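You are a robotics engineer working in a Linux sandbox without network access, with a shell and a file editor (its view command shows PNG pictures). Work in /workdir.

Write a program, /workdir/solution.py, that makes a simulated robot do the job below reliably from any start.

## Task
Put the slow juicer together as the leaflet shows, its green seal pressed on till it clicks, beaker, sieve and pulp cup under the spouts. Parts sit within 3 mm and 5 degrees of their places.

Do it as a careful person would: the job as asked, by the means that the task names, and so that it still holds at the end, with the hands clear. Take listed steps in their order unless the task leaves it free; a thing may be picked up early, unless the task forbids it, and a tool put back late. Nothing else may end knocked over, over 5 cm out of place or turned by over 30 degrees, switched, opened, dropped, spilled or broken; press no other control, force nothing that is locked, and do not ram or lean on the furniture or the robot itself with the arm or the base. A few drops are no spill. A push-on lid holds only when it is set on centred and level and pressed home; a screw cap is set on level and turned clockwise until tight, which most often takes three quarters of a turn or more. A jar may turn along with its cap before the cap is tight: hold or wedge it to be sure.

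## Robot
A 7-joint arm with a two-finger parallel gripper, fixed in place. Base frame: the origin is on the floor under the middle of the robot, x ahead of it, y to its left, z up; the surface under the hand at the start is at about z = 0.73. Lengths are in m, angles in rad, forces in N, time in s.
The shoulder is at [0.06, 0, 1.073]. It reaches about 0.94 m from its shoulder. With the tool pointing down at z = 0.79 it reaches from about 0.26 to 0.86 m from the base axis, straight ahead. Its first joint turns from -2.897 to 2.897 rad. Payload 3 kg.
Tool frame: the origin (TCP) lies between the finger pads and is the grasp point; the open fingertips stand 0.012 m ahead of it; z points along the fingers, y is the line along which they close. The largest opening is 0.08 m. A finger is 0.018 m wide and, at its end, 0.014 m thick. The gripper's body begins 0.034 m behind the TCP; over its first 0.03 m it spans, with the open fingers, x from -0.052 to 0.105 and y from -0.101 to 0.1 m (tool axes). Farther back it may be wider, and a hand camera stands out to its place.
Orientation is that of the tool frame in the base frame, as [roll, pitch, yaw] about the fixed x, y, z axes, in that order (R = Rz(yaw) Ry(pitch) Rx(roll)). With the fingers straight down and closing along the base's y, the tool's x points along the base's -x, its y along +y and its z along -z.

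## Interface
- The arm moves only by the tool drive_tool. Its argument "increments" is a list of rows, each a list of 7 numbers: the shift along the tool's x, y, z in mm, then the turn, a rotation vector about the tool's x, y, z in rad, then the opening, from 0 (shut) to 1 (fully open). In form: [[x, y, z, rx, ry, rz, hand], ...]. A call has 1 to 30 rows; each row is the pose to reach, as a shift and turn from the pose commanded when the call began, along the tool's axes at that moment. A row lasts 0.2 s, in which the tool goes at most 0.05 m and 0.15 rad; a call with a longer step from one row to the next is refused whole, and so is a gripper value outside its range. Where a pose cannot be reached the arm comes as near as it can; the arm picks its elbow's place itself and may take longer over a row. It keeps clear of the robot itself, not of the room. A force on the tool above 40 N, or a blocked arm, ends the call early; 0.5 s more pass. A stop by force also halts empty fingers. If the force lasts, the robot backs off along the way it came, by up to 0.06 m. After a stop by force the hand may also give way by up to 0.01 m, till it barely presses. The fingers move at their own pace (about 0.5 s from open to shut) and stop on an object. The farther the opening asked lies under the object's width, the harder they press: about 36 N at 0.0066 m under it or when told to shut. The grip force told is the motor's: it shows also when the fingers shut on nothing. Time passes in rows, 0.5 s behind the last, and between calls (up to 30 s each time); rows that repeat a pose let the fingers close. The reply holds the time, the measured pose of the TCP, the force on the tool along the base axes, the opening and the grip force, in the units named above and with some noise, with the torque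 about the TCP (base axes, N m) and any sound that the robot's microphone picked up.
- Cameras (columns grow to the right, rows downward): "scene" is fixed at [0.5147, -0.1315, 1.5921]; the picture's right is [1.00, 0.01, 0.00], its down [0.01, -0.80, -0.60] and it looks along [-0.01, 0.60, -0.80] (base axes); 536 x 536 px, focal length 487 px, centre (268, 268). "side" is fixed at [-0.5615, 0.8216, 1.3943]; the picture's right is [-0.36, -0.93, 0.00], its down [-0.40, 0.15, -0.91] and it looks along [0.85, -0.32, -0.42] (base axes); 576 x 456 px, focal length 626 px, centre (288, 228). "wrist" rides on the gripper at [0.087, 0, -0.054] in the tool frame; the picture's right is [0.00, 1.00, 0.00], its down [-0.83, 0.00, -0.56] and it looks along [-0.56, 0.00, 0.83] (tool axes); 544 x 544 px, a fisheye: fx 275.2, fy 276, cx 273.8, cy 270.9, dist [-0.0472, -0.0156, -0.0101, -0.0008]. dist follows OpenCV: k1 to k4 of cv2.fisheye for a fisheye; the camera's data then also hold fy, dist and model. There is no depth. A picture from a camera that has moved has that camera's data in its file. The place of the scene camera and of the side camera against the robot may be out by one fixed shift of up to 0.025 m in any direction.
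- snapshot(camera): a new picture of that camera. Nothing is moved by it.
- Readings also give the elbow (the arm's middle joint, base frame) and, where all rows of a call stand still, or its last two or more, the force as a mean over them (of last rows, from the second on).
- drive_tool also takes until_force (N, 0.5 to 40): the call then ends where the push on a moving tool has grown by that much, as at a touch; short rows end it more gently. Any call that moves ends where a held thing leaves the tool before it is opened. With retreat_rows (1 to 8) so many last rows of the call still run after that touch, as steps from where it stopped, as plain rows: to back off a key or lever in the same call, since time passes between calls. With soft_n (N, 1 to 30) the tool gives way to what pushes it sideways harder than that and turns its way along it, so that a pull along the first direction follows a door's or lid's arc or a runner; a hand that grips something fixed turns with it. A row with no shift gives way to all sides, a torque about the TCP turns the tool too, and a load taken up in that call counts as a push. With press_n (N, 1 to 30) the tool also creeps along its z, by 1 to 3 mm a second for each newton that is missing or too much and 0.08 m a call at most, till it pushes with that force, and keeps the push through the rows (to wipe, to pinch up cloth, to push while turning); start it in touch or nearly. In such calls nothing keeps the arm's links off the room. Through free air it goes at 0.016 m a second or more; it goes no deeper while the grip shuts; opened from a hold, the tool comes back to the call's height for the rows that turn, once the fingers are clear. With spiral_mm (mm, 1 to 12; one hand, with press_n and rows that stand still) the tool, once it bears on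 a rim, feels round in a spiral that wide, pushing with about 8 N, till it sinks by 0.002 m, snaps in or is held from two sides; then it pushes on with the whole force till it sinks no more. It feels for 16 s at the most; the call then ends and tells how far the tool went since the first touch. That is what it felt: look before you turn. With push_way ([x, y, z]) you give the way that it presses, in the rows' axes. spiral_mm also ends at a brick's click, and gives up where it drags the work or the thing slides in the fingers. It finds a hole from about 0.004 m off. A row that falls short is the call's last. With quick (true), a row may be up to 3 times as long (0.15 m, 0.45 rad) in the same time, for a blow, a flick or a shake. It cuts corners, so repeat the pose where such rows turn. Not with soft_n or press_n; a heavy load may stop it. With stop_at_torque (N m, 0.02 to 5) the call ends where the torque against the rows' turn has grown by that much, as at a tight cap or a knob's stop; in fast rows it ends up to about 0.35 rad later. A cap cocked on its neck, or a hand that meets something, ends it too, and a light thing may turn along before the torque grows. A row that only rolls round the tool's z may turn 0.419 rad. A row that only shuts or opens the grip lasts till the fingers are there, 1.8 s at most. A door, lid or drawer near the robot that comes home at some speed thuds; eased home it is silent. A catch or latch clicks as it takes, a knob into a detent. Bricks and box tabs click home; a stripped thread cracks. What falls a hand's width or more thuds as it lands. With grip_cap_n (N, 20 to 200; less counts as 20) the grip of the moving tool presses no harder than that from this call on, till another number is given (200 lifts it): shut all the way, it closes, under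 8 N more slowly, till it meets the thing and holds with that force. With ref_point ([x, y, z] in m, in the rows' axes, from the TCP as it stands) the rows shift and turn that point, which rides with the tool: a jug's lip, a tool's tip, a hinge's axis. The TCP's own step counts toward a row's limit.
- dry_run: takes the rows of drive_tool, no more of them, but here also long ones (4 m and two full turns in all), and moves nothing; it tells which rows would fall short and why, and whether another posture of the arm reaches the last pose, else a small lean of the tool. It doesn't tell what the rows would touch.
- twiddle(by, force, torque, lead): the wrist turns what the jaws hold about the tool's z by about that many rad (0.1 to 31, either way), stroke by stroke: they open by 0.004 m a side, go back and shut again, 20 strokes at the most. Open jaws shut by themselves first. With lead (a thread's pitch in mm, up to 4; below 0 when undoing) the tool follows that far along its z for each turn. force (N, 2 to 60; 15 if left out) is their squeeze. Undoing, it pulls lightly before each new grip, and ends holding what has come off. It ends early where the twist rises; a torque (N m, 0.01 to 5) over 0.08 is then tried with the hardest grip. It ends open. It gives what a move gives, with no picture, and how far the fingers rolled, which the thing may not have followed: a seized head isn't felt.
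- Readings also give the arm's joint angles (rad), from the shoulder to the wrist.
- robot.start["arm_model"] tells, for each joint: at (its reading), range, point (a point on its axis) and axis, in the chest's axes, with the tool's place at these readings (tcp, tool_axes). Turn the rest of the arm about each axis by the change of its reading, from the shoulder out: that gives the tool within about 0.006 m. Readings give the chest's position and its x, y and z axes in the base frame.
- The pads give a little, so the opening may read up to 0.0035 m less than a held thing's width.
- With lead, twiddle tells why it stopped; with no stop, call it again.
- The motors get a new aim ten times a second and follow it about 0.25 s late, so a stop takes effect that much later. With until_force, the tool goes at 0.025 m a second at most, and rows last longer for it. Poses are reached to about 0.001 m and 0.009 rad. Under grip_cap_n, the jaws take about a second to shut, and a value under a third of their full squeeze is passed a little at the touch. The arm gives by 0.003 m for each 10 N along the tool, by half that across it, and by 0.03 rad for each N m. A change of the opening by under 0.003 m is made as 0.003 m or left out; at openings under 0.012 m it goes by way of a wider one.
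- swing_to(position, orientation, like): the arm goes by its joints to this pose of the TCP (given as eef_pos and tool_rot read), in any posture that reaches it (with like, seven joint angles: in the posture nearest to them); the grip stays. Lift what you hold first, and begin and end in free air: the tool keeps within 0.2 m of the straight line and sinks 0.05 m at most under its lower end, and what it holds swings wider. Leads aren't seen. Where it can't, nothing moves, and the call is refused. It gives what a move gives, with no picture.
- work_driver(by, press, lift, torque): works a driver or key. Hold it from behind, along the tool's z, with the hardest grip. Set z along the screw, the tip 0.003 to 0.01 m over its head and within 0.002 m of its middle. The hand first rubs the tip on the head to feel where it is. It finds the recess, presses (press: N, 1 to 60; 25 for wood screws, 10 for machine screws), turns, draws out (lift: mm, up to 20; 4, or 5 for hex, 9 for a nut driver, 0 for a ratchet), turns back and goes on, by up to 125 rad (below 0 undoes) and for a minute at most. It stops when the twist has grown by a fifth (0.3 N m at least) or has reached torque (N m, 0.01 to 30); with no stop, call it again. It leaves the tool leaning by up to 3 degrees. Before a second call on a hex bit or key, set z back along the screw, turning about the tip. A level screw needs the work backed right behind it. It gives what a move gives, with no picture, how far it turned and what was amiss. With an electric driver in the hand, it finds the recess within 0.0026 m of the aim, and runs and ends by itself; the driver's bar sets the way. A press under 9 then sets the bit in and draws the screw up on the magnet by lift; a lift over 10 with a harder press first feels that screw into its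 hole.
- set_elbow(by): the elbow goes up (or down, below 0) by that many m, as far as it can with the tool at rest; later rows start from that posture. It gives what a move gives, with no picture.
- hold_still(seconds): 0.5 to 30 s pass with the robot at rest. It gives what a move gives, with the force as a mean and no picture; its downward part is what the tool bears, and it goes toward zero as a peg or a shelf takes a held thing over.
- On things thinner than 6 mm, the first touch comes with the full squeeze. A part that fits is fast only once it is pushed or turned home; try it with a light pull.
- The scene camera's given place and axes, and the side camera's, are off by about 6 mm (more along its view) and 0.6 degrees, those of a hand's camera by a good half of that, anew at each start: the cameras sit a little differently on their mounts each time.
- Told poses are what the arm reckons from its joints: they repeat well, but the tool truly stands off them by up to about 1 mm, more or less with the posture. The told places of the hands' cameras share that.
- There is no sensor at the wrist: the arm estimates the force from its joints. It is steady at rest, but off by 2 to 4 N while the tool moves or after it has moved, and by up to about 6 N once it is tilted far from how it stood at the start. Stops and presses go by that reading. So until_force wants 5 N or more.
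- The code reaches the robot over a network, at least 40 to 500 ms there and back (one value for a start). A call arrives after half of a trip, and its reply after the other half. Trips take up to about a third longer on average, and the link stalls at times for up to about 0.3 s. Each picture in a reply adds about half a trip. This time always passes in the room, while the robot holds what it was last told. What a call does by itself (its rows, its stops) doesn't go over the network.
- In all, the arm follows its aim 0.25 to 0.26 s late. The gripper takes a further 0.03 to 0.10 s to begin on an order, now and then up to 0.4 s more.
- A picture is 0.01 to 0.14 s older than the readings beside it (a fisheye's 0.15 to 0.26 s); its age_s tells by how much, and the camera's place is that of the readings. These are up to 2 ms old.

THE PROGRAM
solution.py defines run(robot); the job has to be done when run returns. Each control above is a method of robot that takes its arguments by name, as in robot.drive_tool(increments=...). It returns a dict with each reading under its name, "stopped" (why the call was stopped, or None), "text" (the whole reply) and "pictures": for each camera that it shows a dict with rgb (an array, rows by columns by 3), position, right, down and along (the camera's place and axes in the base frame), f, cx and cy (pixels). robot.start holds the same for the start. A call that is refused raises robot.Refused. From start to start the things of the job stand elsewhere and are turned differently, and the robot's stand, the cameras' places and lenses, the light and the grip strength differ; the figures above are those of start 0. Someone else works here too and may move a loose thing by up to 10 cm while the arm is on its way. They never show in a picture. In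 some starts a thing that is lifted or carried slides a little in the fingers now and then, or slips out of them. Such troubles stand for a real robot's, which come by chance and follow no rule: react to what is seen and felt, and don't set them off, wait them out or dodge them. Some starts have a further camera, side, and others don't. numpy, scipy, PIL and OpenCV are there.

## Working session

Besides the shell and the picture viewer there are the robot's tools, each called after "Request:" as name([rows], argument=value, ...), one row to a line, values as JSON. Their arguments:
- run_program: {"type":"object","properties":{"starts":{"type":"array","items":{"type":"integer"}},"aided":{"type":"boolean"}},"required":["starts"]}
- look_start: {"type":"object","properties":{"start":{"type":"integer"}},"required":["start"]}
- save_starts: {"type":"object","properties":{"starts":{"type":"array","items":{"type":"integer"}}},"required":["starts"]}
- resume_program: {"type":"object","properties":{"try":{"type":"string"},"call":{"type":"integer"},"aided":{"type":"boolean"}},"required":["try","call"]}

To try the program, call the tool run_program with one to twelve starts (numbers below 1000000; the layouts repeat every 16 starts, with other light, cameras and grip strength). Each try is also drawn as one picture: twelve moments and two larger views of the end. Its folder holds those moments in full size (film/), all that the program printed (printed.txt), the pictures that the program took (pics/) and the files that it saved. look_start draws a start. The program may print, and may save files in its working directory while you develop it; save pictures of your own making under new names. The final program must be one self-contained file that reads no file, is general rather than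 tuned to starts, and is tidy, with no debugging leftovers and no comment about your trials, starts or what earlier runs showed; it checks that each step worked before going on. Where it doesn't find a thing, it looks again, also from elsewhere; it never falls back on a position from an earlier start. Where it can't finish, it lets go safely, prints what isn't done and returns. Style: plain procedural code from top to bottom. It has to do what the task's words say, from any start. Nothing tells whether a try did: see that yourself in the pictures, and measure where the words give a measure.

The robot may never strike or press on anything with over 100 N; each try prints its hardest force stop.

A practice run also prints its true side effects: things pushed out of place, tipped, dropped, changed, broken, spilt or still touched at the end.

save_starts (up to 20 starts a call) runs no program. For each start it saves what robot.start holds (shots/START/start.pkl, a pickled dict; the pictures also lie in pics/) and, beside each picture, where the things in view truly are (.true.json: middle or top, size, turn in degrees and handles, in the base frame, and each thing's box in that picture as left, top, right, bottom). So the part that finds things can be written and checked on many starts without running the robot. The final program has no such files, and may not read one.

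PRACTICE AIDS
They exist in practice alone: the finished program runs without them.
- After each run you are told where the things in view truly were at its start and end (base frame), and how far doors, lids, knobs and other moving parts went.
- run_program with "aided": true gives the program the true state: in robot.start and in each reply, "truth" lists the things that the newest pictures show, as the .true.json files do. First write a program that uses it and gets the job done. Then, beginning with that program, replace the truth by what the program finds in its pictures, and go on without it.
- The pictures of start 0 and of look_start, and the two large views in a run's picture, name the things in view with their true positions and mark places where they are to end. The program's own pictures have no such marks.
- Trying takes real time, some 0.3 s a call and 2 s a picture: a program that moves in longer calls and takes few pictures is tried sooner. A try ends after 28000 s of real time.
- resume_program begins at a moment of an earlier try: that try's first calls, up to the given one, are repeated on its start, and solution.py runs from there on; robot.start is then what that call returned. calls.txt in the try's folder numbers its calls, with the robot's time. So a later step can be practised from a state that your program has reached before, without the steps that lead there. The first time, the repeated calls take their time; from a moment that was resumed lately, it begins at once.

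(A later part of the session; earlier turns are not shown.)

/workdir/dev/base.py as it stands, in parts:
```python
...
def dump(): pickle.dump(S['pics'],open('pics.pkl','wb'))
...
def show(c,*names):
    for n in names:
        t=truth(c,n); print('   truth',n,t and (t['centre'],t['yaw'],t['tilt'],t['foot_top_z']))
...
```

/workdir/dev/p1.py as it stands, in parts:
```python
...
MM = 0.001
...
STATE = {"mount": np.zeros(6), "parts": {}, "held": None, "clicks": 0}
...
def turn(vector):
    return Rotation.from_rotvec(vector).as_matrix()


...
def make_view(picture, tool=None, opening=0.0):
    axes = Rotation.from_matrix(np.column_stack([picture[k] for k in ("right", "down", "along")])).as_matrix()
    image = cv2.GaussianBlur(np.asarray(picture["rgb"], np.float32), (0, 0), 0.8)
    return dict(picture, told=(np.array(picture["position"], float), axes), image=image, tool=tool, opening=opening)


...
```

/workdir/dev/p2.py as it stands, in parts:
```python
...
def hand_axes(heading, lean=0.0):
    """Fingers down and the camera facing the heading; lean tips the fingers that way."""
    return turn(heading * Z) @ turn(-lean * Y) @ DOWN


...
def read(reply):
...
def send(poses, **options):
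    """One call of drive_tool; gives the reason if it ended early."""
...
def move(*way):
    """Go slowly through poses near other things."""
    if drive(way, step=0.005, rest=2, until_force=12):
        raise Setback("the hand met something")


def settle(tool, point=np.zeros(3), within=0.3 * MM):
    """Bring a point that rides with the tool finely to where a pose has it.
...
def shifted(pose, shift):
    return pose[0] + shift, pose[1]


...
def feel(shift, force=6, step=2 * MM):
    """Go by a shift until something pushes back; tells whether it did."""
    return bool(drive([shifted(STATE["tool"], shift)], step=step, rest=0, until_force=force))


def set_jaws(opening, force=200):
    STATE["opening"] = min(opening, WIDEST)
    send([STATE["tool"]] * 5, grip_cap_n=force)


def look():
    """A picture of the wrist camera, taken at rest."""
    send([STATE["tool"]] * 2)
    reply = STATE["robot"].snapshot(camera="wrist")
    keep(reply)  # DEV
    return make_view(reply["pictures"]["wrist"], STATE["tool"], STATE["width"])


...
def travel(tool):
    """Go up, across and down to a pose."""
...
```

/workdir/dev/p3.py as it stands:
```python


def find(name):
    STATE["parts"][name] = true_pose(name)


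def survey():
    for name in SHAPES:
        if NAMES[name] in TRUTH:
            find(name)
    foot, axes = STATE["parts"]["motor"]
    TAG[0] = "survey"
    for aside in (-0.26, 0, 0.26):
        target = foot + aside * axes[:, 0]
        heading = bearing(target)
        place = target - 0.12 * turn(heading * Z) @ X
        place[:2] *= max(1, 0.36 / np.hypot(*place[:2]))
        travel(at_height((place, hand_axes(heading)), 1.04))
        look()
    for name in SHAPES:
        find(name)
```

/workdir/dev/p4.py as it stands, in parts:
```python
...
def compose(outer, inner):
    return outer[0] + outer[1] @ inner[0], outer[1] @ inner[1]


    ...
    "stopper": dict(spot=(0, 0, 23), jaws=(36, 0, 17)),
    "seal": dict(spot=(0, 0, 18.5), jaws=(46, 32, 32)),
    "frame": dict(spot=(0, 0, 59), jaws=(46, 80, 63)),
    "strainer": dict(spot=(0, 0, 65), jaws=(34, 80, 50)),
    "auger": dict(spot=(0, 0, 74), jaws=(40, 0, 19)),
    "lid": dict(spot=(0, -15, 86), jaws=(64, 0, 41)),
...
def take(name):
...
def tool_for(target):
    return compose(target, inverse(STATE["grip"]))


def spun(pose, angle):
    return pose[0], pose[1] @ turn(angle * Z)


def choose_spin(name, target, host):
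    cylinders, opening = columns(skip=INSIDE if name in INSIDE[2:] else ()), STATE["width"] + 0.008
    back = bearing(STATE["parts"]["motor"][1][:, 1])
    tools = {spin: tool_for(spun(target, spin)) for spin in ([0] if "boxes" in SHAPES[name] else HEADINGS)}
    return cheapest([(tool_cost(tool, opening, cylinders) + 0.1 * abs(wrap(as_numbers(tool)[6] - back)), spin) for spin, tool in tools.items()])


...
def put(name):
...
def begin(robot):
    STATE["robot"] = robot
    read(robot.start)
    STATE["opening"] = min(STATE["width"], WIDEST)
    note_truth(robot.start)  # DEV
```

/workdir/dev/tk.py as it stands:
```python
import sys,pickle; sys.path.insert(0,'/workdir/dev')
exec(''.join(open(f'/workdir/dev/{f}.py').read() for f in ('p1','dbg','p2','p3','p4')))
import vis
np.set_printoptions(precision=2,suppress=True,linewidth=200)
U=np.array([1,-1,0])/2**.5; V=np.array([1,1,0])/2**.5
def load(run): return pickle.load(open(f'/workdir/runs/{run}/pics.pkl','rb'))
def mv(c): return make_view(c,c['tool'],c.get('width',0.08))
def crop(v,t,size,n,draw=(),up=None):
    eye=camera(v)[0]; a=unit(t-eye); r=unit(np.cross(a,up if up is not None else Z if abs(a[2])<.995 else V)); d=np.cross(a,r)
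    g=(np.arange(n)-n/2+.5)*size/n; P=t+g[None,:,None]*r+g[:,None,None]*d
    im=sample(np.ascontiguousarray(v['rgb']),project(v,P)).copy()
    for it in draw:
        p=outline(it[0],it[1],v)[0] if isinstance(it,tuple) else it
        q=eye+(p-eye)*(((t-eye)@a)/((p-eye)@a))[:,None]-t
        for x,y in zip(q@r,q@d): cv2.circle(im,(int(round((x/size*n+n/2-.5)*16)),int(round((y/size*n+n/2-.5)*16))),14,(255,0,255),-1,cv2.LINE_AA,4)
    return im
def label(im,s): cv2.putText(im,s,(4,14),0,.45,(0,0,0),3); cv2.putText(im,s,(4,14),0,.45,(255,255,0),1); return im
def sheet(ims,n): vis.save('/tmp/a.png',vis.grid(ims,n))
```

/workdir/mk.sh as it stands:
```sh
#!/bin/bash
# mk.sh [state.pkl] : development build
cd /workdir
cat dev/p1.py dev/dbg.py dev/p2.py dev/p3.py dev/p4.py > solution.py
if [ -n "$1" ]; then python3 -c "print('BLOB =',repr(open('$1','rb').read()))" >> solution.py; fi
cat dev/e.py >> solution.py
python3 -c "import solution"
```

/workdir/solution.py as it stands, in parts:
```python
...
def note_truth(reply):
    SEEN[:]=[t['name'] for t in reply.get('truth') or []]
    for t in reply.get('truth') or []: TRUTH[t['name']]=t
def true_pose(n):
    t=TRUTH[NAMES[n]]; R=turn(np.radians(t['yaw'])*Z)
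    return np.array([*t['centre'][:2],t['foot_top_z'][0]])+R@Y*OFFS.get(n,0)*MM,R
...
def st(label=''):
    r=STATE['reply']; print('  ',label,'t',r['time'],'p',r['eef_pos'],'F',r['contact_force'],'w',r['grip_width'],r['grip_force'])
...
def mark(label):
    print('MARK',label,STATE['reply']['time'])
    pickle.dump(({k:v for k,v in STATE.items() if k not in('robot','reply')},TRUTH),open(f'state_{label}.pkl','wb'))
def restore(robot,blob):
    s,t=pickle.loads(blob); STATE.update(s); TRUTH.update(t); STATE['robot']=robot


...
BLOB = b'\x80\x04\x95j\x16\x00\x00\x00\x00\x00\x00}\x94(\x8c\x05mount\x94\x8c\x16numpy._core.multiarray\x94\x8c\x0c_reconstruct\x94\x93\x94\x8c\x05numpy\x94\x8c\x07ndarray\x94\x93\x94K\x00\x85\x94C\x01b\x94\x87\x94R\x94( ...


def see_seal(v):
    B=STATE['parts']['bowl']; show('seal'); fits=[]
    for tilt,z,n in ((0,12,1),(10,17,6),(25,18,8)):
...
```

View /workdir/start0/pics/000_scene.png

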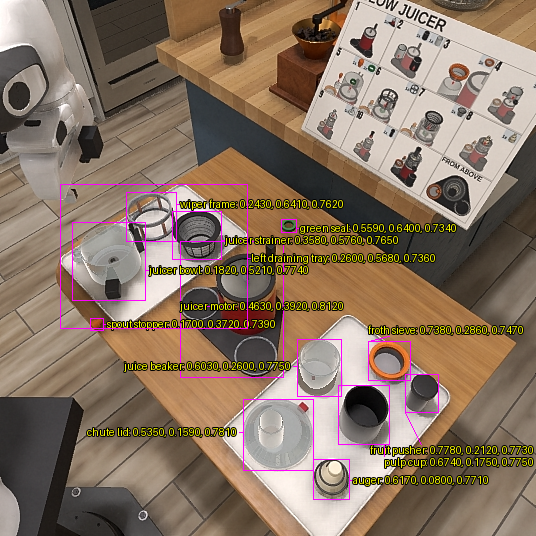

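```bash
cd /workdir; cat dev/vis.py; python3 - <<'E'
import pickle
P=pickle.load(open('runs/005_start14/parts.pkl','rb'))
print(type(P),len(P))
c=P[0]; print(type(c), c.keys() if hasattr(c,'keys') else len(c))
for i,c in enumerate(P): print(i,c.get('name'),end=' | ')
E
ls start0 start0/pics shots/0 shots/0/pics; cat shots/0/pics/*scene*.true.json | head -c 3000
```

```text
import numpy as np, cv2
def project(c,P):
    P=np.asarray(P,float); d=P-c['position']
    x=d@c['right']; y=d@c['down']; z=d@c['along']
    if c.get('model')=='fisheye':
        r=np.hypot(x,y)+1e-12; th=np.arctan2(r,z); k=c['dist']; t2=th*th
        td=th*(1+t2*(k[0]+t2*(k[1]+t2*(k[2]+t2*k[3]))))
        return np.stack([c['cx']+c['f']*td*x/r, c['cy']+c['fy']*td*y/r],-1)
    return np.stack([c['cx']+c['f']*x/z, c['cy']+c['f']*y/z],-1)
def plane(c,o,a,b,w,h,res):
    X,Y=np.meshgrid((np.arange(w)-w/2+.5)*res,(np.arange(h)-h/2+.5)*res)
    uv=project(c,np.array(o)+X[...,None]*a+Y[...,None]*b).astype(np.float32)
    return cv2.remap(c['rgb'],uv[...,0],uv[...,1],cv2.INTER_CUBIC)
def look(c,t,size,n,up=(0,0,1)):
    a=np.array(t)-c['position']; a/=np.linalg.norm(a); r=np.cross(a,up); r/=np.linalg.norm(r); d=np.cross(a,r)
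    return plane(c,t,r,d,n,n,size/n)
def save(f,im): cv2.imwrite(f,im[...,::-1])
def grid(ims,n):
    ims=list(ims)
    while len(ims)%n: ims.append(np.zeros_like(ims[0]))
    return np.vstack([np.hstack(ims[i:i+n]) for i in range(0,len(ims),n)])
<class 'tuple'> 2
<class 'list'> 76
shots/0:
pics
start.pkl

shots/0/pics:
000_scene.json
000_scene.png
000_scene.true.json
000_side.json
000_side.png
000_side.true.json
000_wrist.json
000_wrist.png
000_wrist.true.json

start0:
pics

start0/pics:
000_scene.json
000_scene.png
000_side.json
000_side.png
000_wrist.json
000_wrist.png
{"time_s": 0.0, "things": [{"name": "juicer motor", "centre": [0.463, 0.392, 0.812], "size": [0.249, 0.171, 0.165], "yaw": -45.0, "tilt": 0, "foot_top_z": [0.73, 0.895], "box": [180, 241, 283, 377]}, {"name": "juicer bowl", "centre": [0.182, 0.521, 0.774], "size": [0.163, 0.134, 0.08], "yaw": -45.0, "tilt": 0, "foot_top_z": [0.734, 0.814], "box": [72, 222, 145, 300]}, {"name": "wiper frame", "centre": [0.243, 0.641, 0.762], "size": [0.104, 0.104, 0.056], "yaw": -45.0, "tilt": 0, "foot_top_z": [0.734, 0.79], "box": [126, 192, 176, 241]}, {"name": "juicer strainer", "centre": [0.358, 0.576, 0.765], "size": [0.104, 0.104, 0.062], "yaw": -45.0, "tilt": 0, "foot_top_z": [0.734, 0.795], "box": [172, 211, 221, 259]}, {"name": "auger", "centre": [0.617, 0.08, 0.771], "size": [0.058, 0.058, 0.075], "yaw": -28.0, "tilt": 0, "foot_top_z": [0.734, 0.809], "box": [313, 459, 349, 499]}, {"name": "chute lid", "centre": [0.535, 0.159, 0.781], "size": [0.12, 0.131, 0.095], "yaw": -45.0, "tilt": 0, "foot_top_z": [0.734, 0.829], "box": [243, 399, 313, 470]}, {"name": "fruit pusher", "centre": [0.778, 0.212, 0.773], "size": [0.044, 0.044, 0.078], "yaw": -45.0, "tilt": 0, "foot_top_z": [0.734, 0.812], "box": [405, 374, 438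, 412]}, {"name": "spout stopper", "centre": [0.17, 0.372, 0.739], "size": [0.018, 0.018, 0.022], "yaw": -41.0, "tilt": 90, "foot_top_z": [0.726, 0.751], "box": [90, 318, 103, 330]}, {"name": "juice beaker", "centre": [0.603, 0.26, 0.775], "size": [0.072, 0.072, 0.082], "yaw": -45.0, "tilt": 0, "foot_top_z": [0.734, 0.816], "box": [297, 339, 341, 396]}, {"name": "pulp cup", "centre": [0.674, 0.175, 0.775], "size": [0.072, 0.072, 0.082], "yaw": -45.0, "tilt": 0, "foot_top_z": [0.734, 0.816], "box": [338, 385, 389, 444]}, {"name": "froth sieve", "centre": [0.738, 0.286, 0.747], "size": [0.074, 0.072, 0.026], "yaw": -118.0, "tilt": 0, "foot_top_z": [0.734, 0.76], "box": [368, 341, 410, 380]}, {"name": "green seal", "centre": [0.559, 0.64, 0.734], "size": [0.034, 0.032, 0.009], "yaw": -107.0, "tilt": 0, "foot_top_z": [0.73, 0.739], "box": [281, 219, 296, 232]}, {"name": "left draining tray", "centre": [0.26, 0.568, 0.736], "size": [0.25, 0.35, 0.012], "yaw": -45.0, "tilt": 0, "foot_top_z": [0.73, 0.742], "box": [60, 184, 247, 328]}]}Traceback (most recent call last):
  File "<stdin>", line 5, in <module>
AttributeError: 'list' object has no attribute 'get'
```

```bash
cd /workdir; python3 - <<'E'
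exec(open('dev/tk.py').read())
P,T=pickle.load(open('runs/005_start14/parts.pkl','rb'))
print(P[0].keys()); print(type(T))
for i,c in enumerate(P): print(i,c.get('name'),end=' | ')
print(T if not isinstance(T,dict) else list(T.items())[:2])
E
```

```text
dict_keys(['position', 'right', 'down', 'along', 'f', 'cx', 'cy', 'fy', 'dist', 'model', 'age_s', 'rgb', 'name', 'tool', 'view', 't'])
<class 'dict'>
0 juicer motor | 1 juicer motor | 2 juicer motor | 3 juicer motor | 4 juicer motor | 5 juicer motor | 6 juicer motor | 7 juicer bowl | 8 juicer bowl | 9 juicer bowl | 10 juicer bowl | 11 juicer bowl | 12 juicer bowl | 13 juicer bowl | 14 spout stopper | 15 spout stopper | 16 spout stopper | 17 wiper frame | 18 wiper frame | 19 wiper frame | 20 wiper frame | 21 wiper frame | 22 wiper frame | 23 wiper frame | 24 juicer strainer | 25 juicer strainer | 26 juicer strainer | 27 juicer strainer | 28 juicer strainer | 29 juicer strainer | 30 juicer strainer | 31 green seal | 32 green seal | 33 green seal | 34 green seal | 35 juice beaker | 36 juice beaker | 37 juice beaker | 38 juice beaker | 39 juice beaker | 40 juice beaker | 41 juice beaker | 42 froth sieve | 43 froth sieve | 44 froth sieve | 45 froth sieve | 46 froth sieve | 47 froth sieve | 48 froth sieve | 49 fruit pusher | 50 fruit pusher | 51 fruit pusher | 52 fruit pusher | 53 fruit pusher | 54 fruit pusher | 55 pulp cup | 56 pulp cup | 57 pulp cup | 58 pulp cup | 59 pulp cup | 60 pulp cup | 61 pulp cup | 62 auger | 63 auger | 64 auger | 65 auger | 66 auger | 67 auger | 68 auger | 69 chute lid | 70 chute lid | 71 chute lid | 72 chute lid | 73 chute lid | 74 chute lid | 75 chute lid | [('juicer motor', {'name': 'juicer motor', 'centre': [0.427, 0.286, 0.812], 'size': [0.249, 0.171, 0.165], 'yaw': -45.0, 'tilt': 0, 'foot_top_z':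 [0.73, 0.895]}), ('juicer bowl', {'name': 'juicer bowl', 'centre': [0.147, 0.415, 0.774], 'size': [0.163, 0.134, 0.08], 'yaw': -45.0, 'tilt': 0, 'foot_top_z': [0.734, 0.814]})]
```

```bash
cd /workdir; python3 - <<'E'
exec(open('dev/tk.py').read())
P,T=pickle.load(open('runs/005_start14/parts.pkl','rb'))
TRUTH.update(T)
ims=[]
for n,idx,h,size in (('frame',(17,19,21,23),.028,.15),('strainer',(24,26,28,30),.03,.15),('lid',(69,71,73,75),.035,.17)):
    for i in idx:
        v=make_view(P[i],None); 
        ims.append(label(crop(v,true_pose(n)[0]+h*Z,size,300),f'{n} {i}'))
sheet(ims,4)
E
```

```text
(no output)
```

View /tmp/a.png

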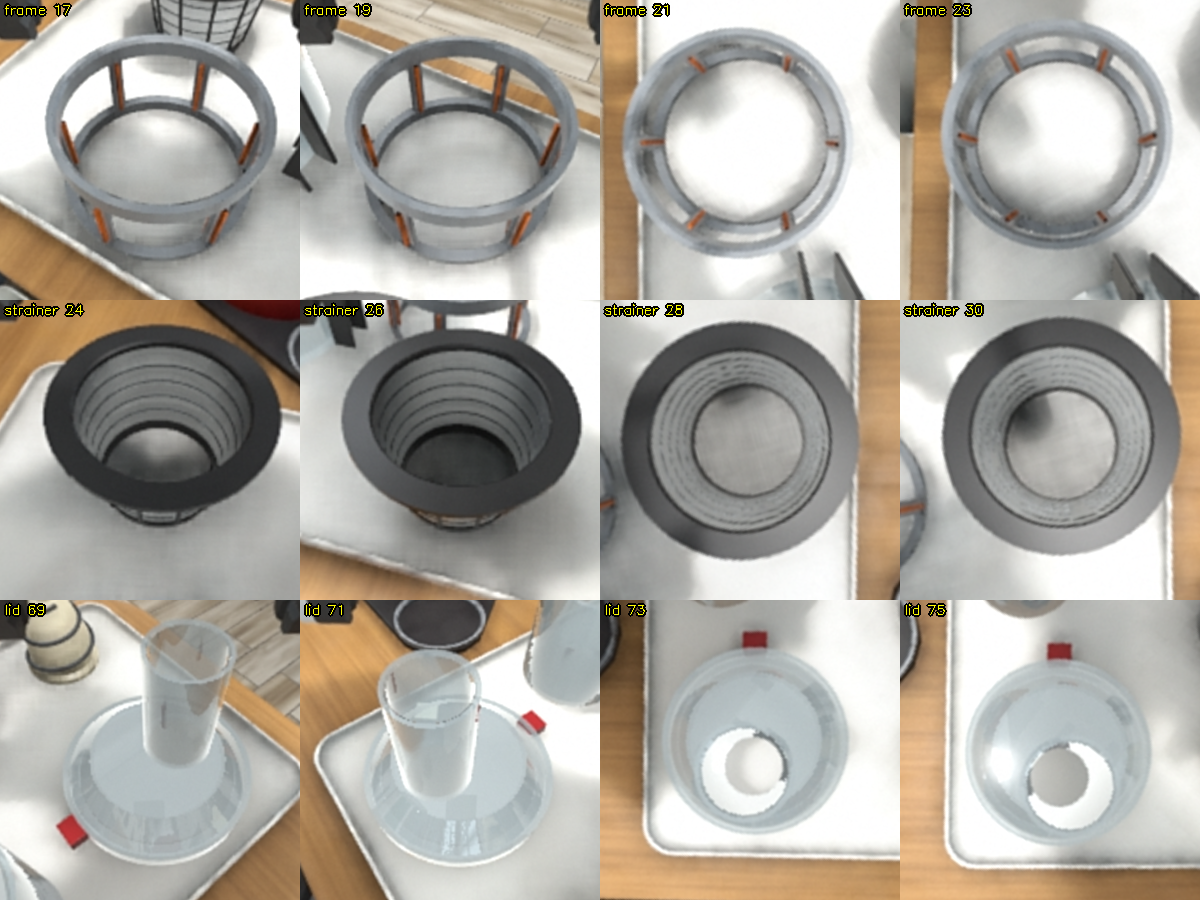

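```bash
cd /workdir; tail -3 runs/027_start13/calls.txt; cat > dev/e.py <<'E'


def press(high, offset, drag):
    B=STATE['parts']['bowl']; axes=hand_axes(high-np.pi/2); pt=STATE['grip'][0]; d=turn(high*Z)@X
    h=lambda: ((STATE['tool'][0]+STATE['tool'][1]@pt-B[0])@axes*1000*(1,1,-1)).round(1)
    goal=B[0]-offset*d+.036*Z
    move((goal-axes@pt+.05*Z,axes)); settle((goal-axes@pt,axes),pt,.5*MM)
    feel(-.02*Z,6); st('touch at %s'%h()); T=STATE['tool']
    for i in range(14):
        now=STATE['tool']
        r=send([(np.r_[(T[0]+d*drag*(i+1))[:2],now[0][2]-.0015],T[1])]*3)
        F=STATE['reply']['contact_force']; print(h(),F)
        if r or STATE['clicks'] or F[2]>32: break
    send([shifted(STATE['tool'],.012*Z)]*3)
    move(shifted(STATE['tool'],.07*Z))
def run(robot):
    try:
        restore(robot,BLOB); begin(robot); STATE['opening']=0
        press(STATE['high'],.0056,0)
        look(); show('seal')
        spot=(np.array([.581,.021,.734]),STATE['parts']['bowl'][1])
        spin=choose_spin('auger',spot,None); t=tool_for(spun(spot,spin))
        travel(shifted(t,.01*Z)); feel(-.02*Z); st('auger back'); STATE['parts']['auger']=compose(STATE['tool'],STATE['grip'])
        set_jaws(.04); STATE['held']=None; move(shifted(STATE['tool'],.04*Z))
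        mark('sealed')
        take('stopper'); put('stopper'); mark('stopper')
        take('frame'); mark('frame_held'); put('frame'); mark('frame')
    finally:
        dump()
E
sed -i 's/"seal": dict(spot=(0, 0, 18.5), jaws=(46, 32, 32))/"seal": dict(spot=(0, 0, 16.5), jaws=(44, 31, 31))/; s/"auger": dict(spot=(0, 0, 74)/"auger": dict(spot=(0, 0, 73)/' dev/p4.py
./mk.sh runs/026_start13/state_auger.pkl; grep -c . runs/027_start13/calls.txt
```

```text
177 271.6 s drive_tool
178 272.7 s drive_tool
179 272.9 s snapshot
179
```

Request:
resume_program(try="027_start13", call=179, aided=true)

```text
start 13: the program crashed; ended at 355 s after 37 calls; force stops 1, the hardest at 43 N; side effects: sj plug is still touched; picture: runs/028_start13/film.png
truly, at the start (base frame, m): juicer motor middle [0.427, 0.357, 0.812], turned -45.0 degrees; juicer bowl middle [0.147, 0.486, 0.774], turned -45.0 degrees; wiper frame middle [0.207, 0.606, 0.762], turned -45.0 degrees; juicer strainer middle [0.322, 0.54, 0.765], turned -45.0 degrees; auger middle [0.581, 0.021, 0.771], turned -45.0 degrees; chute lid middle [0.5, 0.123, 0.781], turned -45.0 degrees; fruit pusher middle [0.713, 0.153, 0.773], turned -172.0 degrees; spout stopper middle [0.181, 0.346, 0.745], turned 173.0 degrees; juice beaker middle [0.568, 0.224, 0.775], turned -45.0 degrees; pulp cup middle [0.646, 0.093, 0.775], turned -147.0 degrees; froth sieve middle [0.67, 0.27, 0.747], turned 41.0 degrees; green seal middle [0.346, 0.717, 0.734], turned 33.0 degrees; left draining tray middle [0.224, 0.532, 0.736], turned -45.0 degrees; right draining tray middle [0.603, 0.153, 0.736], turned -45.0 degrees; juicer leaflet middle [0.761, 0.651, 1.033], turned -46.0 degrees
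truly, at the end (base frame, m): juicer motor middle [0.428, 0.357, 0.812], turned -45.0 degrees; juicer bowl middle [0.44, 0.37, 0.892], turned -45.0 degrees; wiper frame middle [0.207, 0.606, 0.762], turned -45.0 degrees; juicer strainer middle [0.322, 0.54, 0.765], turned -45.0 degrees; auger middle [0.582, 0.021, 0.771], turned -70.0 degrees; chute lid middle [0.5, 0.123, 0.781], turned -45.0 degrees; fruit pusher middle [0.713, 0.153, 0.773], turned -172.0 degrees; spout stopper middle [0.181, 0.346, 0.774], turned 173.0 degrees; juice beaker middle [0.339, 0.385, 0.779], turned -65.0 degrees; pulp cup middle [0.456, 0.269, 0.779], turned -91.0 degrees; froth sieve middle [0.338, 0.385, 0.817], turned 24.0 degrees; left draining tray middle [0.224, 0.532, 0.736], turned -45.0 degrees
   touch at [ 0.3 -5.6 18.9] t 281.5 p [0.4365, 0.3714, 0.9451] F [0.3, -1.9, 4.1] w 0.0195 31.3
[ 0.4 -5.6 18.8] [1.4, -2.4, 7.5]
[ 0.8 -5.8 18.7] [0.9, -3.2, 9.9]
[ 0.8 -5.6 18.7] [0.8, -3.5, 11.7]
[ 0.8 -6.1 18.4] [2.7, -3.1, 16.7]
[ 1.  -5.9 18.4] [2.0, -1.7, 18.7]
[-0.9 -2.4 10.2] [3.8, -6.4, 4.5]
[ 0.1 -2.4 10.6] [1.1, -15.1, 12.1]
[ 0.3 -4.2 10.6] [0.9, -16.5, 15.8]
[ 0.  -5.8 10.9] [-0.4, -17.6, 19.9]
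[ 0.5 -5.4 10.4] [-2.7, -18.4, 21.3]
[ 0.5 -5.5 10.4] [-2.8, -19.0, 24.4]
[ 0.7 -5.5 10.4] [-3.7, -20.4, 28.7]
[ 0.7 -5.2 10.3] [-1.5, -20.8, 29.4]
      stop 299.4 in row 2: the force on the tool passed its limit at  [0.4377, 0.3702, 0.9368] [1.1, -9.0, -0.1]
[ 1.5 -3.1 10.6] [1.1, -9.0, -0.1]
      truth seal ([0.437, 0.367, 0.868], 37.0, 0, [0.864, 0.873])
      stop 326.8 in row 10: the force on the tool changed by as much  [0.5818, 0.0211, 0.8067] [1.0, -1.5, 0.1]
   auger back t 326.8 p [0.5818, 0.0211, 0.8067] F [1.0, -1.5, 0.1] w 0.0195 31.5
MARK sealed 331.7
   fit stopper [180.305  344.9793 733.9709] tilt [0. 0.] yaw 173.0 0.93
   gripped stopper t 352.4 p [0.1801, 0.345, 0.757] F [1.3, -0.3, -0.6] w 0.0167 31.0
Traceback (most recent call last):
  File "solution.py", line 764, in run
    take('stopper'); put('stopper'); mark('stopper')
                     ~~~^^^^^^^^^^^
  File "solution.py", line 719, in put
    spin = choose_spin(name, home(name), host)
  File "solution.py", line 702, in choose_spin
    return cheapest([(tool_cost(tool, opening, cylinders) + 0.1 * abs(wrap(as_numbers(tool)[6] - back)), spin) for spin, tool in tools.items()])
  File "solution.py", line 533, in cheapest
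    raise Setback("there is no room for the hand")
<run_path>.Setback: there is no room for the hand
```

```bash
cd /workdir; cat > dev/e.py <<'E'


def press(high, offset):
    B=STATE['parts']['bowl']; axes=hand_axes(high-np.pi/2); pt=STATE['grip'][0]; d=turn(high*Z)@X
    h=lambda: ((STATE['tool'][0]+STATE['tool'][1]@pt-B[0])@axes*1000*(1,1,-1)).round(1)
    goal=B[0]-offset*d+.024*Z
    settle((goal-axes@pt,axes),pt,.3*MM); print('e',offset,'settled',h())
    feel(-.01*Z,6); st('touch at %s'%h()); T=STATE['tool']
    for i in range(14):
        now=STATE['tool']
        r=send([(np.r_[T[0][:2],now[0][2]-.002],T[1])]*3)
        F=STATE['reply']['contact_force']; print('  ',h(),F,STATE['reply']['torque'],STATE['width'])
        if r or STATE['clicks'] or F[2]>28 or STATE['tool'][0][2]<T[0][2]-.003: break
    send([shifted(STATE['tool'],.012*Z)]*3)
def run(robot):
    try:
        restore(robot,BLOB); begin(robot); STATE['opening']=0; set_jaws(0,200); st('grip')
        high=STATE['high']; B=STATE['parts']['bowl']; axes=hand_axes(high-np.pi/2); pt=STATE['grip'][0]; d=turn(high*Z)@X
        move((B[0]-.008*d+.08*Z-axes@pt,axes))
        for e in (8.6,8,7.4,6.8,6.2):
            press(high,e*MM)
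            if STATE['clicks']: break
        move(shifted(STATE['tool'],.07*Z))
        look(); show('seal')
    finally:
        dump()
E
./mk.sh runs/026_start13/state_auger.pkl
```

```text
(no output)
```

Request:
resume_program(try="027_start13", call=179, aided=true)

```text
start 13: the program ran to its end; ended at 399 s after 85 calls; force stops 0; side effects: sj auger is still touched; picture: runs/029_start13/film.png
truly, at the start (base frame, m): juicer motor middle [0.427, 0.357, 0.812], turned -45.0 degrees; juicer bowl middle [0.147, 0.486, 0.774], turned -45.0 degrees; wiper frame middle [0.207, 0.606, 0.762], turned -45.0 degrees; juicer strainer middle [0.322, 0.54, 0.765], turned -45.0 degrees; auger middle [0.581, 0.021, 0.771], turned -45.0 degrees; chute lid middle [0.5, 0.123, 0.781], turned -45.0 degrees; fruit pusher middle [0.713, 0.153, 0.773], turned -172.0 degrees; spout stopper middle [0.181, 0.346, 0.745], turned 173.0 degrees; juice beaker middle [0.568, 0.224, 0.775], turned -45.0 degrees; pulp cup middle [0.646, 0.093, 0.775], turned -147.0 degrees; froth sieve middle [0.67, 0.27, 0.747], turned 41.0 degrees; green seal middle [0.346, 0.717, 0.734], turned 33.0 degrees; left draining tray middle [0.224, 0.532, 0.736], turned -45.0 degrees; right draining tray middle [0.603, 0.153, 0.736], turned -45.0 degrees; juicer leaflet middle [0.761, 0.651, 1.033], turned -46.0 degrees
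truly, at the end (base frame, m): juicer motor middle [0.428, 0.357, 0.812], turned -45.0 degrees; juicer bowl middle [0.439, 0.369, 0.892], turned -45.0 degrees; wiper frame middle [0.207, 0.606, 0.762], turned -45.0 degrees; juicer strainer middle [0.322, 0.54, 0.765], turned -45.0 degrees; auger middle [0.435, 0.372, 0.975], turned 97.0 degrees; chute lid middle [0.5, 0.123, 0.781], turned -45.0 degrees; fruit pusher middle [0.713, 0.153, 0.773], turned -172.0 degrees; spout stopper middle [0.181, 0.346, 0.745], turned 173.0 degrees; juice beaker middle [0.338, 0.385, 0.779], turned -65.0 degrees; pulp cup middle [0.456, 0.268, 0.779], turned -91.0 degrees; froth sieve middle [0.339, 0.385, 0.817], turned 21.0 degrees; green seal middle [0.436, 0.366, 0.868], turned 16.0 degrees; left draining tray middle [0.224, 0.532, 0.736], turned -45.0 degrees; right draining tray middle [0.603, 0.153, 0.736], turned -45.0 degrees; juicer leaflet middle [0.761, 0.651, 1.033], turned -46.0 degrees
[ 0.4 -8.5 17.9] [0.2, -3.2, 25.5] [-0.34, 0.21, 0.23] 0.0195
   [ 0.2 -8.4 17.9] [-0.4, -2.1, 29.5] [-0.45, 0.03, 0.13] 0.0195
e 0.0074 settled [-0.  -7.3 24. ]
      stop 334.2 in row 5: the force on the tool changed by as much a [0.4372, 0.3731, 0.9449] [-0.2, -1.6, -0.5]
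   touch at [ 0.1 -7.4 18.7] t 334.2 p [0.4372, 0.3731, 0.9449] F [-0.2, -1.6, -0.5] w 0.0195 30.7
   [ 0.3 -7.5 18.6] [-0.3, -1.9, 2.6] [-0.02, 0.1, 0.08] 0.0195
   [ 0.1 -7.5 18.3] [1.8, -1.5, 5.4] [-0.2, 0.22, 0.1] 0.0195
   [ 0.4 -7.5 18.3] [-0.8, -2.2, 8.9] [-0.24, 0.2, 0.08] 0.0195
   [ 0.4 -7.7 18.2] [0.4, -0.8, 12.2] [-0.19, 0.35, 0.08] 0.0195
   [ 0.5 -7.7 18.2] [-0.4, -1.4, 16.4] [-0.24, 0.38, 0.05] 0.0195
   [ 0.7 -7.7 18.2] [0.8, -1.4, 20.0] [-0.29, 0.42, 0.01] 0.0195
   [ 0.6 -7.9 17.9] [-0.8, -0.2, 25.3] [-0.51, 0.25, 0.09] 0.0195
   [ 0.9 -7.7 17.9] [0.2, -1.5, 28.3] [-0.5, 0.23, 0.08] 0.0195
e 0.0068 settled [ 0.1 -6.7 24.1]
      stop 355.7 in row 5: the force on the tool changed by as much a [0.4375, 0.373, 0.9449] [1.0, -1.2, -0.5]
   touch at [ 0.1 -6.9 18.7] t 355.7 p [0.4375, 0.373, 0.9449] F [1.0, -1.2, -0.5] w 0.0192 31.0
   [ 0.5 -7.  18.4] [1.1, -1.3, 3.4] [-0.11, 0.16, 0.03] 0.0192
   [ 0.2 -6.7 18.1] [0.9, 0.5, 6.7] [-0.33, 0.02, 0.01] 0.0192
   [ 0.6 -6.9 18.1] [-1.7, -1.7, 10.9] [-0.3, 0.03, -0.01] 0.0195
   [ 0.5 -7.  18.1] [-1.5, -2.1, 14.9] [-0.38, -0.01, -0.03] 0.0195
   [ 0.4 -7.2 18. ] [-1.4, -3.5, 18.9] [-0.17, 0.02, -0.01] 0.0195
   [ 0.5 -7.2 18. ] [0.2, -4.2, 22.5] [-0.44, 0.08, -0.03] 0.0195
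   [ 0.6 -7.3 18. ] [-0.4, -1.9, 25.8] [-0.46, 0.08, 0.04] 0.0195
   [ 0.6 -7.3 18. ] [0.5, -2.5, 29.6] [-0.48, 0.07, 0.03] 0.0195
e 0.006200000000000001 settled [-0.3 -6.4 23.8]
      stop 382.0 in row 6: the force on the tool changed by as much a [0.4372, 0.3723, 0.9449] [0.2, 0.3, 1.8]
   touch at [ 0.3 -6.5 18.7] t 382.0 p [0.4372, 0.3723, 0.9449] F [0.2, 0.3, 1.8] w 0.0192 31.2
   [ 0.4 -6.  18.2] [0.4, -0.8, 4.3] [-0.17, 0.04, 0.08] 0.0192
   [ 0.4 -6.1 18.1] [0.6, -3.3, 7.6] [-0.21, 0.11, 0.08] 0.0195
   [ 0.6 -6.4 18.1] [0.2, -3.0, 10.0] [-0.23, -0.02, 0.13] 0.0195
   [ 0.6 -6.5 18.1] [-1.1, -4.1, 15.0] [-0.44, -0.09, 0.05] 0.0195
   [ 1.1 -6.7 18.1] [-2.8, -4.3, 19.9] [-0.66, 0.01, 0.05] 0.0195
   [ 1.1 -6.8 18.1] [0.3, -4.2, 24.6] [-0.41, 0.1, 0.17] 0.0195
   [ 1.1 -6.9 18.1] [0.7, -3.3, 27.6] [-0.51, 0.0, 0.22] 0.0195
   [ 0.9 -6.8 17.8] [1.7, -2.3, 32.5] [-0.58, 0.06, 0.18] 0.0195
      truth seal ([0.436, 0.366, 0.868], 16.0, 0, [0.864, 0.873])
```

```bash
cd /workdir; head -32 runs/029_start13/printed.txt; ls runs | tail -3; cat runs/025_start13/printed.txt | head -40
```

```text
   grip t 274.7 p [0.4123, 0.364, 1.0162] F [2.7, -0.6, -2.9] w 0.0195 31.0
e 0.0086 settled [ 0.2 -8.6 23.5]
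      stop 292.6 in row 4: the force on the tool changed by as much a [0.4361, 0.375, 0.9464] [1.1, -0.6, 0.4]
   touch at [-0.  -9.1 20.2] t 292.6 p [0.4361, 0.375, 0.9464] F [1.1, -0.6, 0.4] w 0.0195 30.9
   [ 0.3 -8.9 20.1] [0.2, -0.4, 3.3] [-0.25, -0.07, 0.11] 0.0195
   [ 0.5 -9.  19.7] [2.0, -1.3, 8.0] [-0.38, -0.02, 0.14] 0.0195
   [ 0.5 -8.9 19.7] [2.5, -0.9, 10.6] [-0.44, -0.08, 0.13] 0.0195
   [ 0.4 -8.9 19.6] [3.2, -1.6, 13.8] [-0.46, -0.1, 0.11] 0.0195
   [ 0.2 -9.8 19.4] [2.1, -2.1, 18.0] [-0.46, -0.09, 0.13] 0.0195
   [  0.2 -10.2  19.3] [0.9, -1.4, 21.7] [-0.45, -0.05, 0.12] 0.0195
   [  0.3 -10.2  18.6] [2.3, -0.5, 23.3] [-0.36, 0.02, 0.12] 0.0195
   [ 0.2 -9.2 17.8] [3.0, 0.2, 25.6] [-0.47, 0.2, 0.09] 0.0195
   [ 0.3 -9.4 17.8] [2.0, -0.4, 31.1] [-0.49, 0.13, 0.04] 0.0195
e 0.008 settled [-0.1 -8.  23.4]
      stop 310.9 in row 5: the force on the tool changed by as much a [0.4368, 0.3739, 0.9447] [0.4, 0.2, 1.0]
   touch at [-0.1 -8.3 18.5] t 310.9 p [0.4368, 0.3739, 0.9447] F [0.4, 0.2, 1.0] w 0.0195 30.6
   [ 0.1 -8.5 18.4] [0.2, -0.2, 4.4] [-0.23, 0.01, 0.18] 0.0195
   [ 0.1 -8.3 17.9] [0.7, 0.2, 6.2] [-0.35, 0.0, 0.16] 0.0195
   [ 0.2 -8.3 17.9] [0.3, -0.3, 9.3] [-0.43, 0.0, 0.15] 0.0195
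   [ 0.  -8.4 18. ] [0.0, -3.9, 14.5] [-0.28, 0.05, 0.16] 0.0195
   [ 0.1 -8.3 17.9] [-1.3, -4.8, 18.4] [-0.23, 0.09, 0.16] 0.0195
   [ 0.3 -8.3 17.9] [0.7, -3.2, 21.6] [-0.32, 0.17, 0.25] 0.0195
   [ 0.4 -8.5 17.9] [0.2, -3.2, 25.5] [-0.34, 0.21, 0.23] 0.0195
   [ 0.2 -8.4 17.9] [-0.4, -2.1, 29.5] [-0.45, 0.03, 0.13] 0.0195
e 0.0074 settled [-0.  -7.3 24. ]
      stop 334.2 in row 5: the force on the tool changed by as much a [0.4372, 0.3731, 0.9449] [-0.2, -1.6, -0.5]
   touch at [ 0.1 -7.4 18.7] t 334.2 p [0.4372, 0.3731, 0.9449] F [-0.2, -1.6, -0.5] w 0.0195 30.7
   [ 0.3 -7.5 18.6] [-0.3, -1.9, 2.6] [-0.02, 0.1, 0.08] 0.0195
   [ 0.1 -7.5 18.3] [1.8, -1.5, 5.4] [-0.2, 0.22, 0.1] 0.0195
   [ 0.4 -7.5 18.3] [-0.8, -2.2, 8.9] [-0.24, 0.2, 0.08] 0.0195
   [ 0.4 -7.7 18.2] [0.4, -0.8, 12.2] [-0.19, 0.35, 0.08] 0.0195
   [ 0.5 -7.7 18.2] [-0.4, -1.4, 16.4] [-0.24, 0.38, 0.05] 0.0195
027_start13
028_start13
029_start13
      stop 517.2 in row 6: the force on the tool changed by as much a [0.4338, 0.3698, 0.9472] [0.6, 0.2, 1.8]
   touch at [-0.3  5.5 21.4] t 517.2 p [0.4338, 0.3698, 0.9472] F [0.6, 0.2, 1.8] w 0.0192 30.6
[-0.1  5.6 21.1] [-0.5 -0.1 -0.4] [2.0, -1.0, 2.1] [-0.04, 0.16, 0.12] 0.0192
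[-1.   5.7 20.8] [ 0.2  0.2 -0.6] [-1.2, -1.4, 5.8] [-0.19, 0.01, 0.08] 0.0192
      truth seal ([0.437, 0.365, 0.868], 31.0, 0, [0.864, 0.873])
      truth auger ([0.435, 0.37, 0.909], -39.0, 0, [0.872, 0.947])
[-1.2  5.6 20.8] [ 0.5  0.2 -0.6] [-0.7, -0.6, 9.4] [-0.01, -0.08, 0.1] 0.0192
[-1.1  5.5 20.8] [ 0.2  0.5 -0.7] [0.6, 0.8, 13.1] [-0.07, -0.06, 0.13] 0.0192
      truth seal ([0.437, 0.365, 0.868], 31.0, 0, [0.864, 0.873])
      truth auger ([0.435, 0.37, 0.909], -39.0, 0, [0.872, 0.947])
[-1.1  5.8 20.7] [ 0.   0.5 -0.7] [0.2, 1.3, 16.9] [-0.05, 0.04, 0.11] 0.0192
[-0.8  5.9 20.6] [ 0.1  0.7 -0.8] [0.2, 1.9, 20.2] [-0.16, 0.11, 0.06] 0.0192
      truth seal ([0.437, 0.365, 0.868], 31.0, 0, [0.864, 0.873])
      truth auger ([0.435, 0.37, 0.909], -38.0, 1, [0.871, 0.947])
      heard snap 530.4
[-0.3  5.9 19.3] [-0.4  0.4 -2.2] [-2.4, 5.0, 22.4] [-0.36, -0.01, 0.02] 0.0192
[ 0.2  5.4 17.8] [-0.5 -0.2 -3.7] [-0.3, 2.5, 22.7] [-0.29, 0.11, -0.02] 0.0192
      truth seal ([0.437, 0.365, 0.868], 31.0, 0, [0.864, 0.873])
      truth auger ([0.434, 0.369, 0.908], -36.0, 1, [0.87, 0.947])
[ 0.2  5.4 17.8] [-0.5 -0.1 -3.7] [-1.9, 2.5, 27.1] [-0.36, 0.14, -0.02] 0.0192
[ 0.   5.6 17.8] [-0.4 -0.3 -3.6] [-2.7, 0.3, 31.4] [-0.4, 0.14, -0.05] 0.0192
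      truth seal ([0.437, 0.365, 0.868], 31.0, 0, [0.864, 0.873])
      truth auger ([0.434, 0.369, 0.909], -36.0, 1, [0.87, 0.947])
[-0.2  5.6 17.8] [-0.3  0.1 -3.7] [-3.0, 0.8, 34.3] [-0.5, 0.16, 0.03] 0.0192
      stop 539.6 in row 3: the force on the tool passed its limit at  [0.4345, 0.3701, 0.9433] [0.0, -1.1, 1.8]
[-0.8  4.8 17.6] [ 0.7  0.3 -3.9] [0.0, -1.1, 1.8] [-0.27, 0.01, -0.01] 0.0192
      truth seal ([0.437, 0.365, 0.868], 31.0, 0, [0.864, 0.873])
      truth auger ([0.435, 0.37, 0.908], -37.0, 2, [0.87, 0.947])
      truth seal ([0.437, 0.365, 0.868], 31.0, 0, [0.864, 0.873])
      truth auger ([0.436, 0.37, 0.909], -37.0, 2, [0.87, 0.947])
time: 542.2
eef_pos: [0.4344, 0.3703, 0.9433]
tool_rot: [-3.135, -0.004, -2.361]
contact_force: [0.7, -1.5, 0.0]
mean force: [0.7, -1.36, -0.01]
torque: [-0.26, 0.01, 0.0]
grip_width: 0.0192
grip_force: 30.7
joint angles: [0.962, 0.119, -0.182, 2.281, 0.021, 0.749, -0.014]
elbow: [0.1398, 0.088, 1.377]
```

```bash
cd /workdir; python3 - <<'E'
import pickle
for r in ('022','026'):
    s,t=pickle.load(open(f'runs/{r}_start13/state_auger.pkl','rb')); print(r,s['grip'][0],s.get('high'),s['parts']['bowl'][0],s['tool'][0])
E
ls shots/13/pics; ls runs/025_start13 runs/025_start13/film; grep -n "truth seal" runs/025_start13/printed.txt | tail -2
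sed -i "s/high=STATE\['high'\];/high=STATE.get('high',np.radians(-45));/" dev/e.py
sed -i "s/        if r or STATE\['clicks'\] or F\[2\]>28 or STATE\['tool'\]\[0\]\[2\]<T\[0\]\[2\]-.003: break/        if r or STATE['clicks'] or F[2]>28 or STATE['tool'][0][2]<T[0][2]-.005: break/" dev/e.py
./mk.sh runs/022_start13/state_auger.pkl
```

```text
022 [-0.00016655 -0.00028853  0.07295609] None [0.43795838 0.36494832 0.85155195] [0.4375 0.3646 1.0161]
026 [0.00047214 0.00105937 0.07458691] -1.5590123410751984 [0.4369215 0.3646241 0.8516226] [0.412  0.364  1.0167]
000_scene.json
000_scene.png
000_scene.true.json
000_side.json
000_side.png
000_side.true.json
000_wrist.json
000_wrist.png
000_wrist.true.json
runs/025_start13:
calls.txt
film
film.png
pics
pics.pkl
printed.txt
solution.py

runs/025_start13/film:
00_503s.png
01_503s.png
02_503s.png
03_530s.png
04_530s.png
05_530s.png
06_530s.png
07_530s.png
08_530s.png
09_548s.png
10_548s.png
11_548s.png
29:      truth seal ([0.437, 0.365, 0.868], 31.0, 0, [0.864, 0.873])
45:      truth seal ([0.437, 0.366, 0.867], 31.0, 0, [0.863, 0.872])
```

Request:
resume_program(try="022_start13", call=291, aided=true)

```text
start 13: the program ran to its end; ended at 544 s after 21 calls; force stops 0; side effects: sj auger is still touched; picture: runs/030_start13/film.png
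truly, at the start (base frame, m): juicer motor middle [0.427, 0.357, 0.812], turned -45.0 degrees; juicer bowl middle [0.147, 0.486, 0.774], turned -45.0 degrees; wiper frame middle [0.207, 0.606, 0.762], turned -45.0 degrees; juicer strainer middle [0.322, 0.54, 0.765], turned -45.0 degrees; auger middle [0.581, 0.021, 0.771], turned -45.0 degrees; chute lid middle [0.5, 0.123, 0.781], turned -45.0 degrees; fruit pusher middle [0.713, 0.153, 0.773], turned -172.0 degrees; spout stopper middle [0.181, 0.346, 0.745], turned 173.0 degrees; juice beaker middle [0.568, 0.224, 0.775], turned -45.0 degrees; pulp cup middle [0.646, 0.093, 0.775], turned -147.0 degrees; froth sieve middle [0.67, 0.27, 0.747], turned 41.0 degrees; green seal middle [0.346, 0.717, 0.734], turned 33.0 degrees; left draining tray middle [0.224, 0.532, 0.736], turned -45.0 degrees; right draining tray middle [0.603, 0.153, 0.736], turned -45.0 degrees; juicer leaflet middle [0.761, 0.651, 1.033], turned -46.0 degrees
truly, at the end (base frame, m): juicer motor middle [0.428, 0.357, 0.812], turned -45.0 degrees; juicer bowl middle [0.44, 0.368, 0.892], turned -44.0 degrees; wiper frame middle [0.207, 0.606, 0.762], turned -45.0 degrees; juicer strainer middle [0.322, 0.54, 0.765], turned -45.0 degrees; auger middle [0.431, 0.368, 0.977], turned 135.0 degrees; chute lid middle [0.5, 0.123, 0.781], turned -45.0 degrees; fruit pusher middle [0.713, 0.154, 0.773], turned -175.0 degrees; spout stopper middle [0.181, 0.346, 0.745], turned 173.0 degrees; juice beaker middle [0.337, 0.382, 0.779], turned -85.0 degrees; pulp cup middle [0.456, 0.266, 0.779], turned -105.0 degrees; froth sieve middle [0.337, 0.382, 0.817], turned -5.0 degrees; green seal middle [0.437, 0.365, 0.867], turned 30.0 degrees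; left draining tray middle [0.224, 0.532, 0.736], turned -45.0 degrees; right draining tray middle [0.603, 0.153, 0.736], turned -45.0 degrees; juicer leaflet middle [0.761, 0.651, 1.033], turned -46.0 degrees
truly, parts that move: coffee mill drawer slides from 0 (shut) to 70 (open) mm: -0 at the start, -0 to -0 on the way, -0 at the end
   grip t 507.4 p [0.4378, 0.3643, 1.0165] F [0.6, -0.1, -0.4] w 0.0195 31.5
e 0.0086 settled [-0.2 -8.6 24.4]
      stop 526.6 in row 4: the force on the tool changed by as much a [0.4327, 0.371, 0.9458] [0.8, -1.8, 0.3]
   touch at [ 0.2 -8.3 21.3] t 526.6 p [0.4327, 0.371, 0.9458] F [0.8, -1.8, 0.3] w 0.0195 31.5
   [ 0.7 -8.3 21.2] [1.8, -1.5, 3.5] [0.02, 0.21, 0.18] 0.0195
   [ 0.8 -8.2 20.5] [1.5, -1.3, 6.3] [-0.07, 0.08, 0.13] 0.0195
   [ 0.5 -8.3 20.5] [0.0, -0.4, 9.6] [-0.03, 0.02, 0.13] 0.0195
   [ 0.6 -8.3 20.5] [0.0, -0.6, 12.9] [-0.07, 0.1, 0.11] 0.0195
   [ 0.8 -8.4 20.4] [-1.2, -1.2, 17.2] [-0.14, 0.14, 0.11] 0.0195
   [ 0.9 -8.8 20.4] [0.0, 1.3, 19.8] [-0.15, 0.14, 0.08] 0.0195
   [ 1.  -9.1 20.2] [0.1, -0.7, 24.4] [-0.02, 0.14, 0.1] 0.0195
   [ 0.9 -8.6 20. ] [-1.5, 0.4, 29.0] [-0.08, 0.14, 0.1] 0.0195
      heard snap 538.3
      truth seal ([0.437, 0.365, 0.867], 30.0, 0, [0.863, 0.872])
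```

```bash
cd /workdir; cat > dev/e.py <<'E'


def peek():
    for cam in ('side',):
        r=STATE['robot'].snapshot(camera=cam); note_truth(r); show('seal','auger')
def press(high, offset):
    B=STATE['parts']['bowl']; axes=hand_axes(high-np.pi/2); pt=STATE['grip'][0]; d=turn(high*Z)@X
    h=lambda: ((STATE['tool'][0]+STATE['tool'][1]@pt-B[0])@axes*1000*(1,1,-1)).round(1)
    goal=B[0]-offset*d+.024*Z
    move((goal-axes@pt+.002*Z,axes))
    settle((goal-axes@pt,axes),pt,.4*MM); print('e',offset,np.degrees(high),'settled',h())
    feel(-.01*Z,6); st('touch at %s'%h()); T=STATE['tool']
    for i in range(14):
        now=STATE['tool']
        r=send([(np.r_[T[0][:2],now[0][2]-.003],T[1])]*3)
        F=STATE['reply']['contact_force']; print('  ',h(),F,STATE['reply']['torque'],STATE['width'])
        if r or STATE['clicks'] or F[2]>29 or STATE['tool'][0][2]<T[0][2]-.005: break
    peek()
    send([shifted(STATE['tool'],.012*Z)]*3)
def run(robot):
    try:
        restore(robot,BLOB); begin(robot); STATE['opening']=0; set_jaws(0,200); st('grip')
        high=STATE['high']; B=STATE['parts']['bowl']; axes=hand_axes(high-np.pi/2); pt=STATE['grip'][0]; d=turn(high*Z)@X
        B=STATE['parts']['bowl']=(np.array([.437,.3662,.852]),B[1])
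        move((B[0]-.008*d+.08*Z-axes@pt,axes))
        for high,e in ((-90,9),(-60,7.5),(-30,7.5),(0,7.5)):
            press(np.radians(high),e*MM)
            if STATE['clicks']: break
        move(shifted(STATE['tool'],.07*Z))
        look(); show('seal')
    finally:
        dump()
E
./mk.sh runs/026_start13/state_auger.pkl
```

```text
(no output)
```

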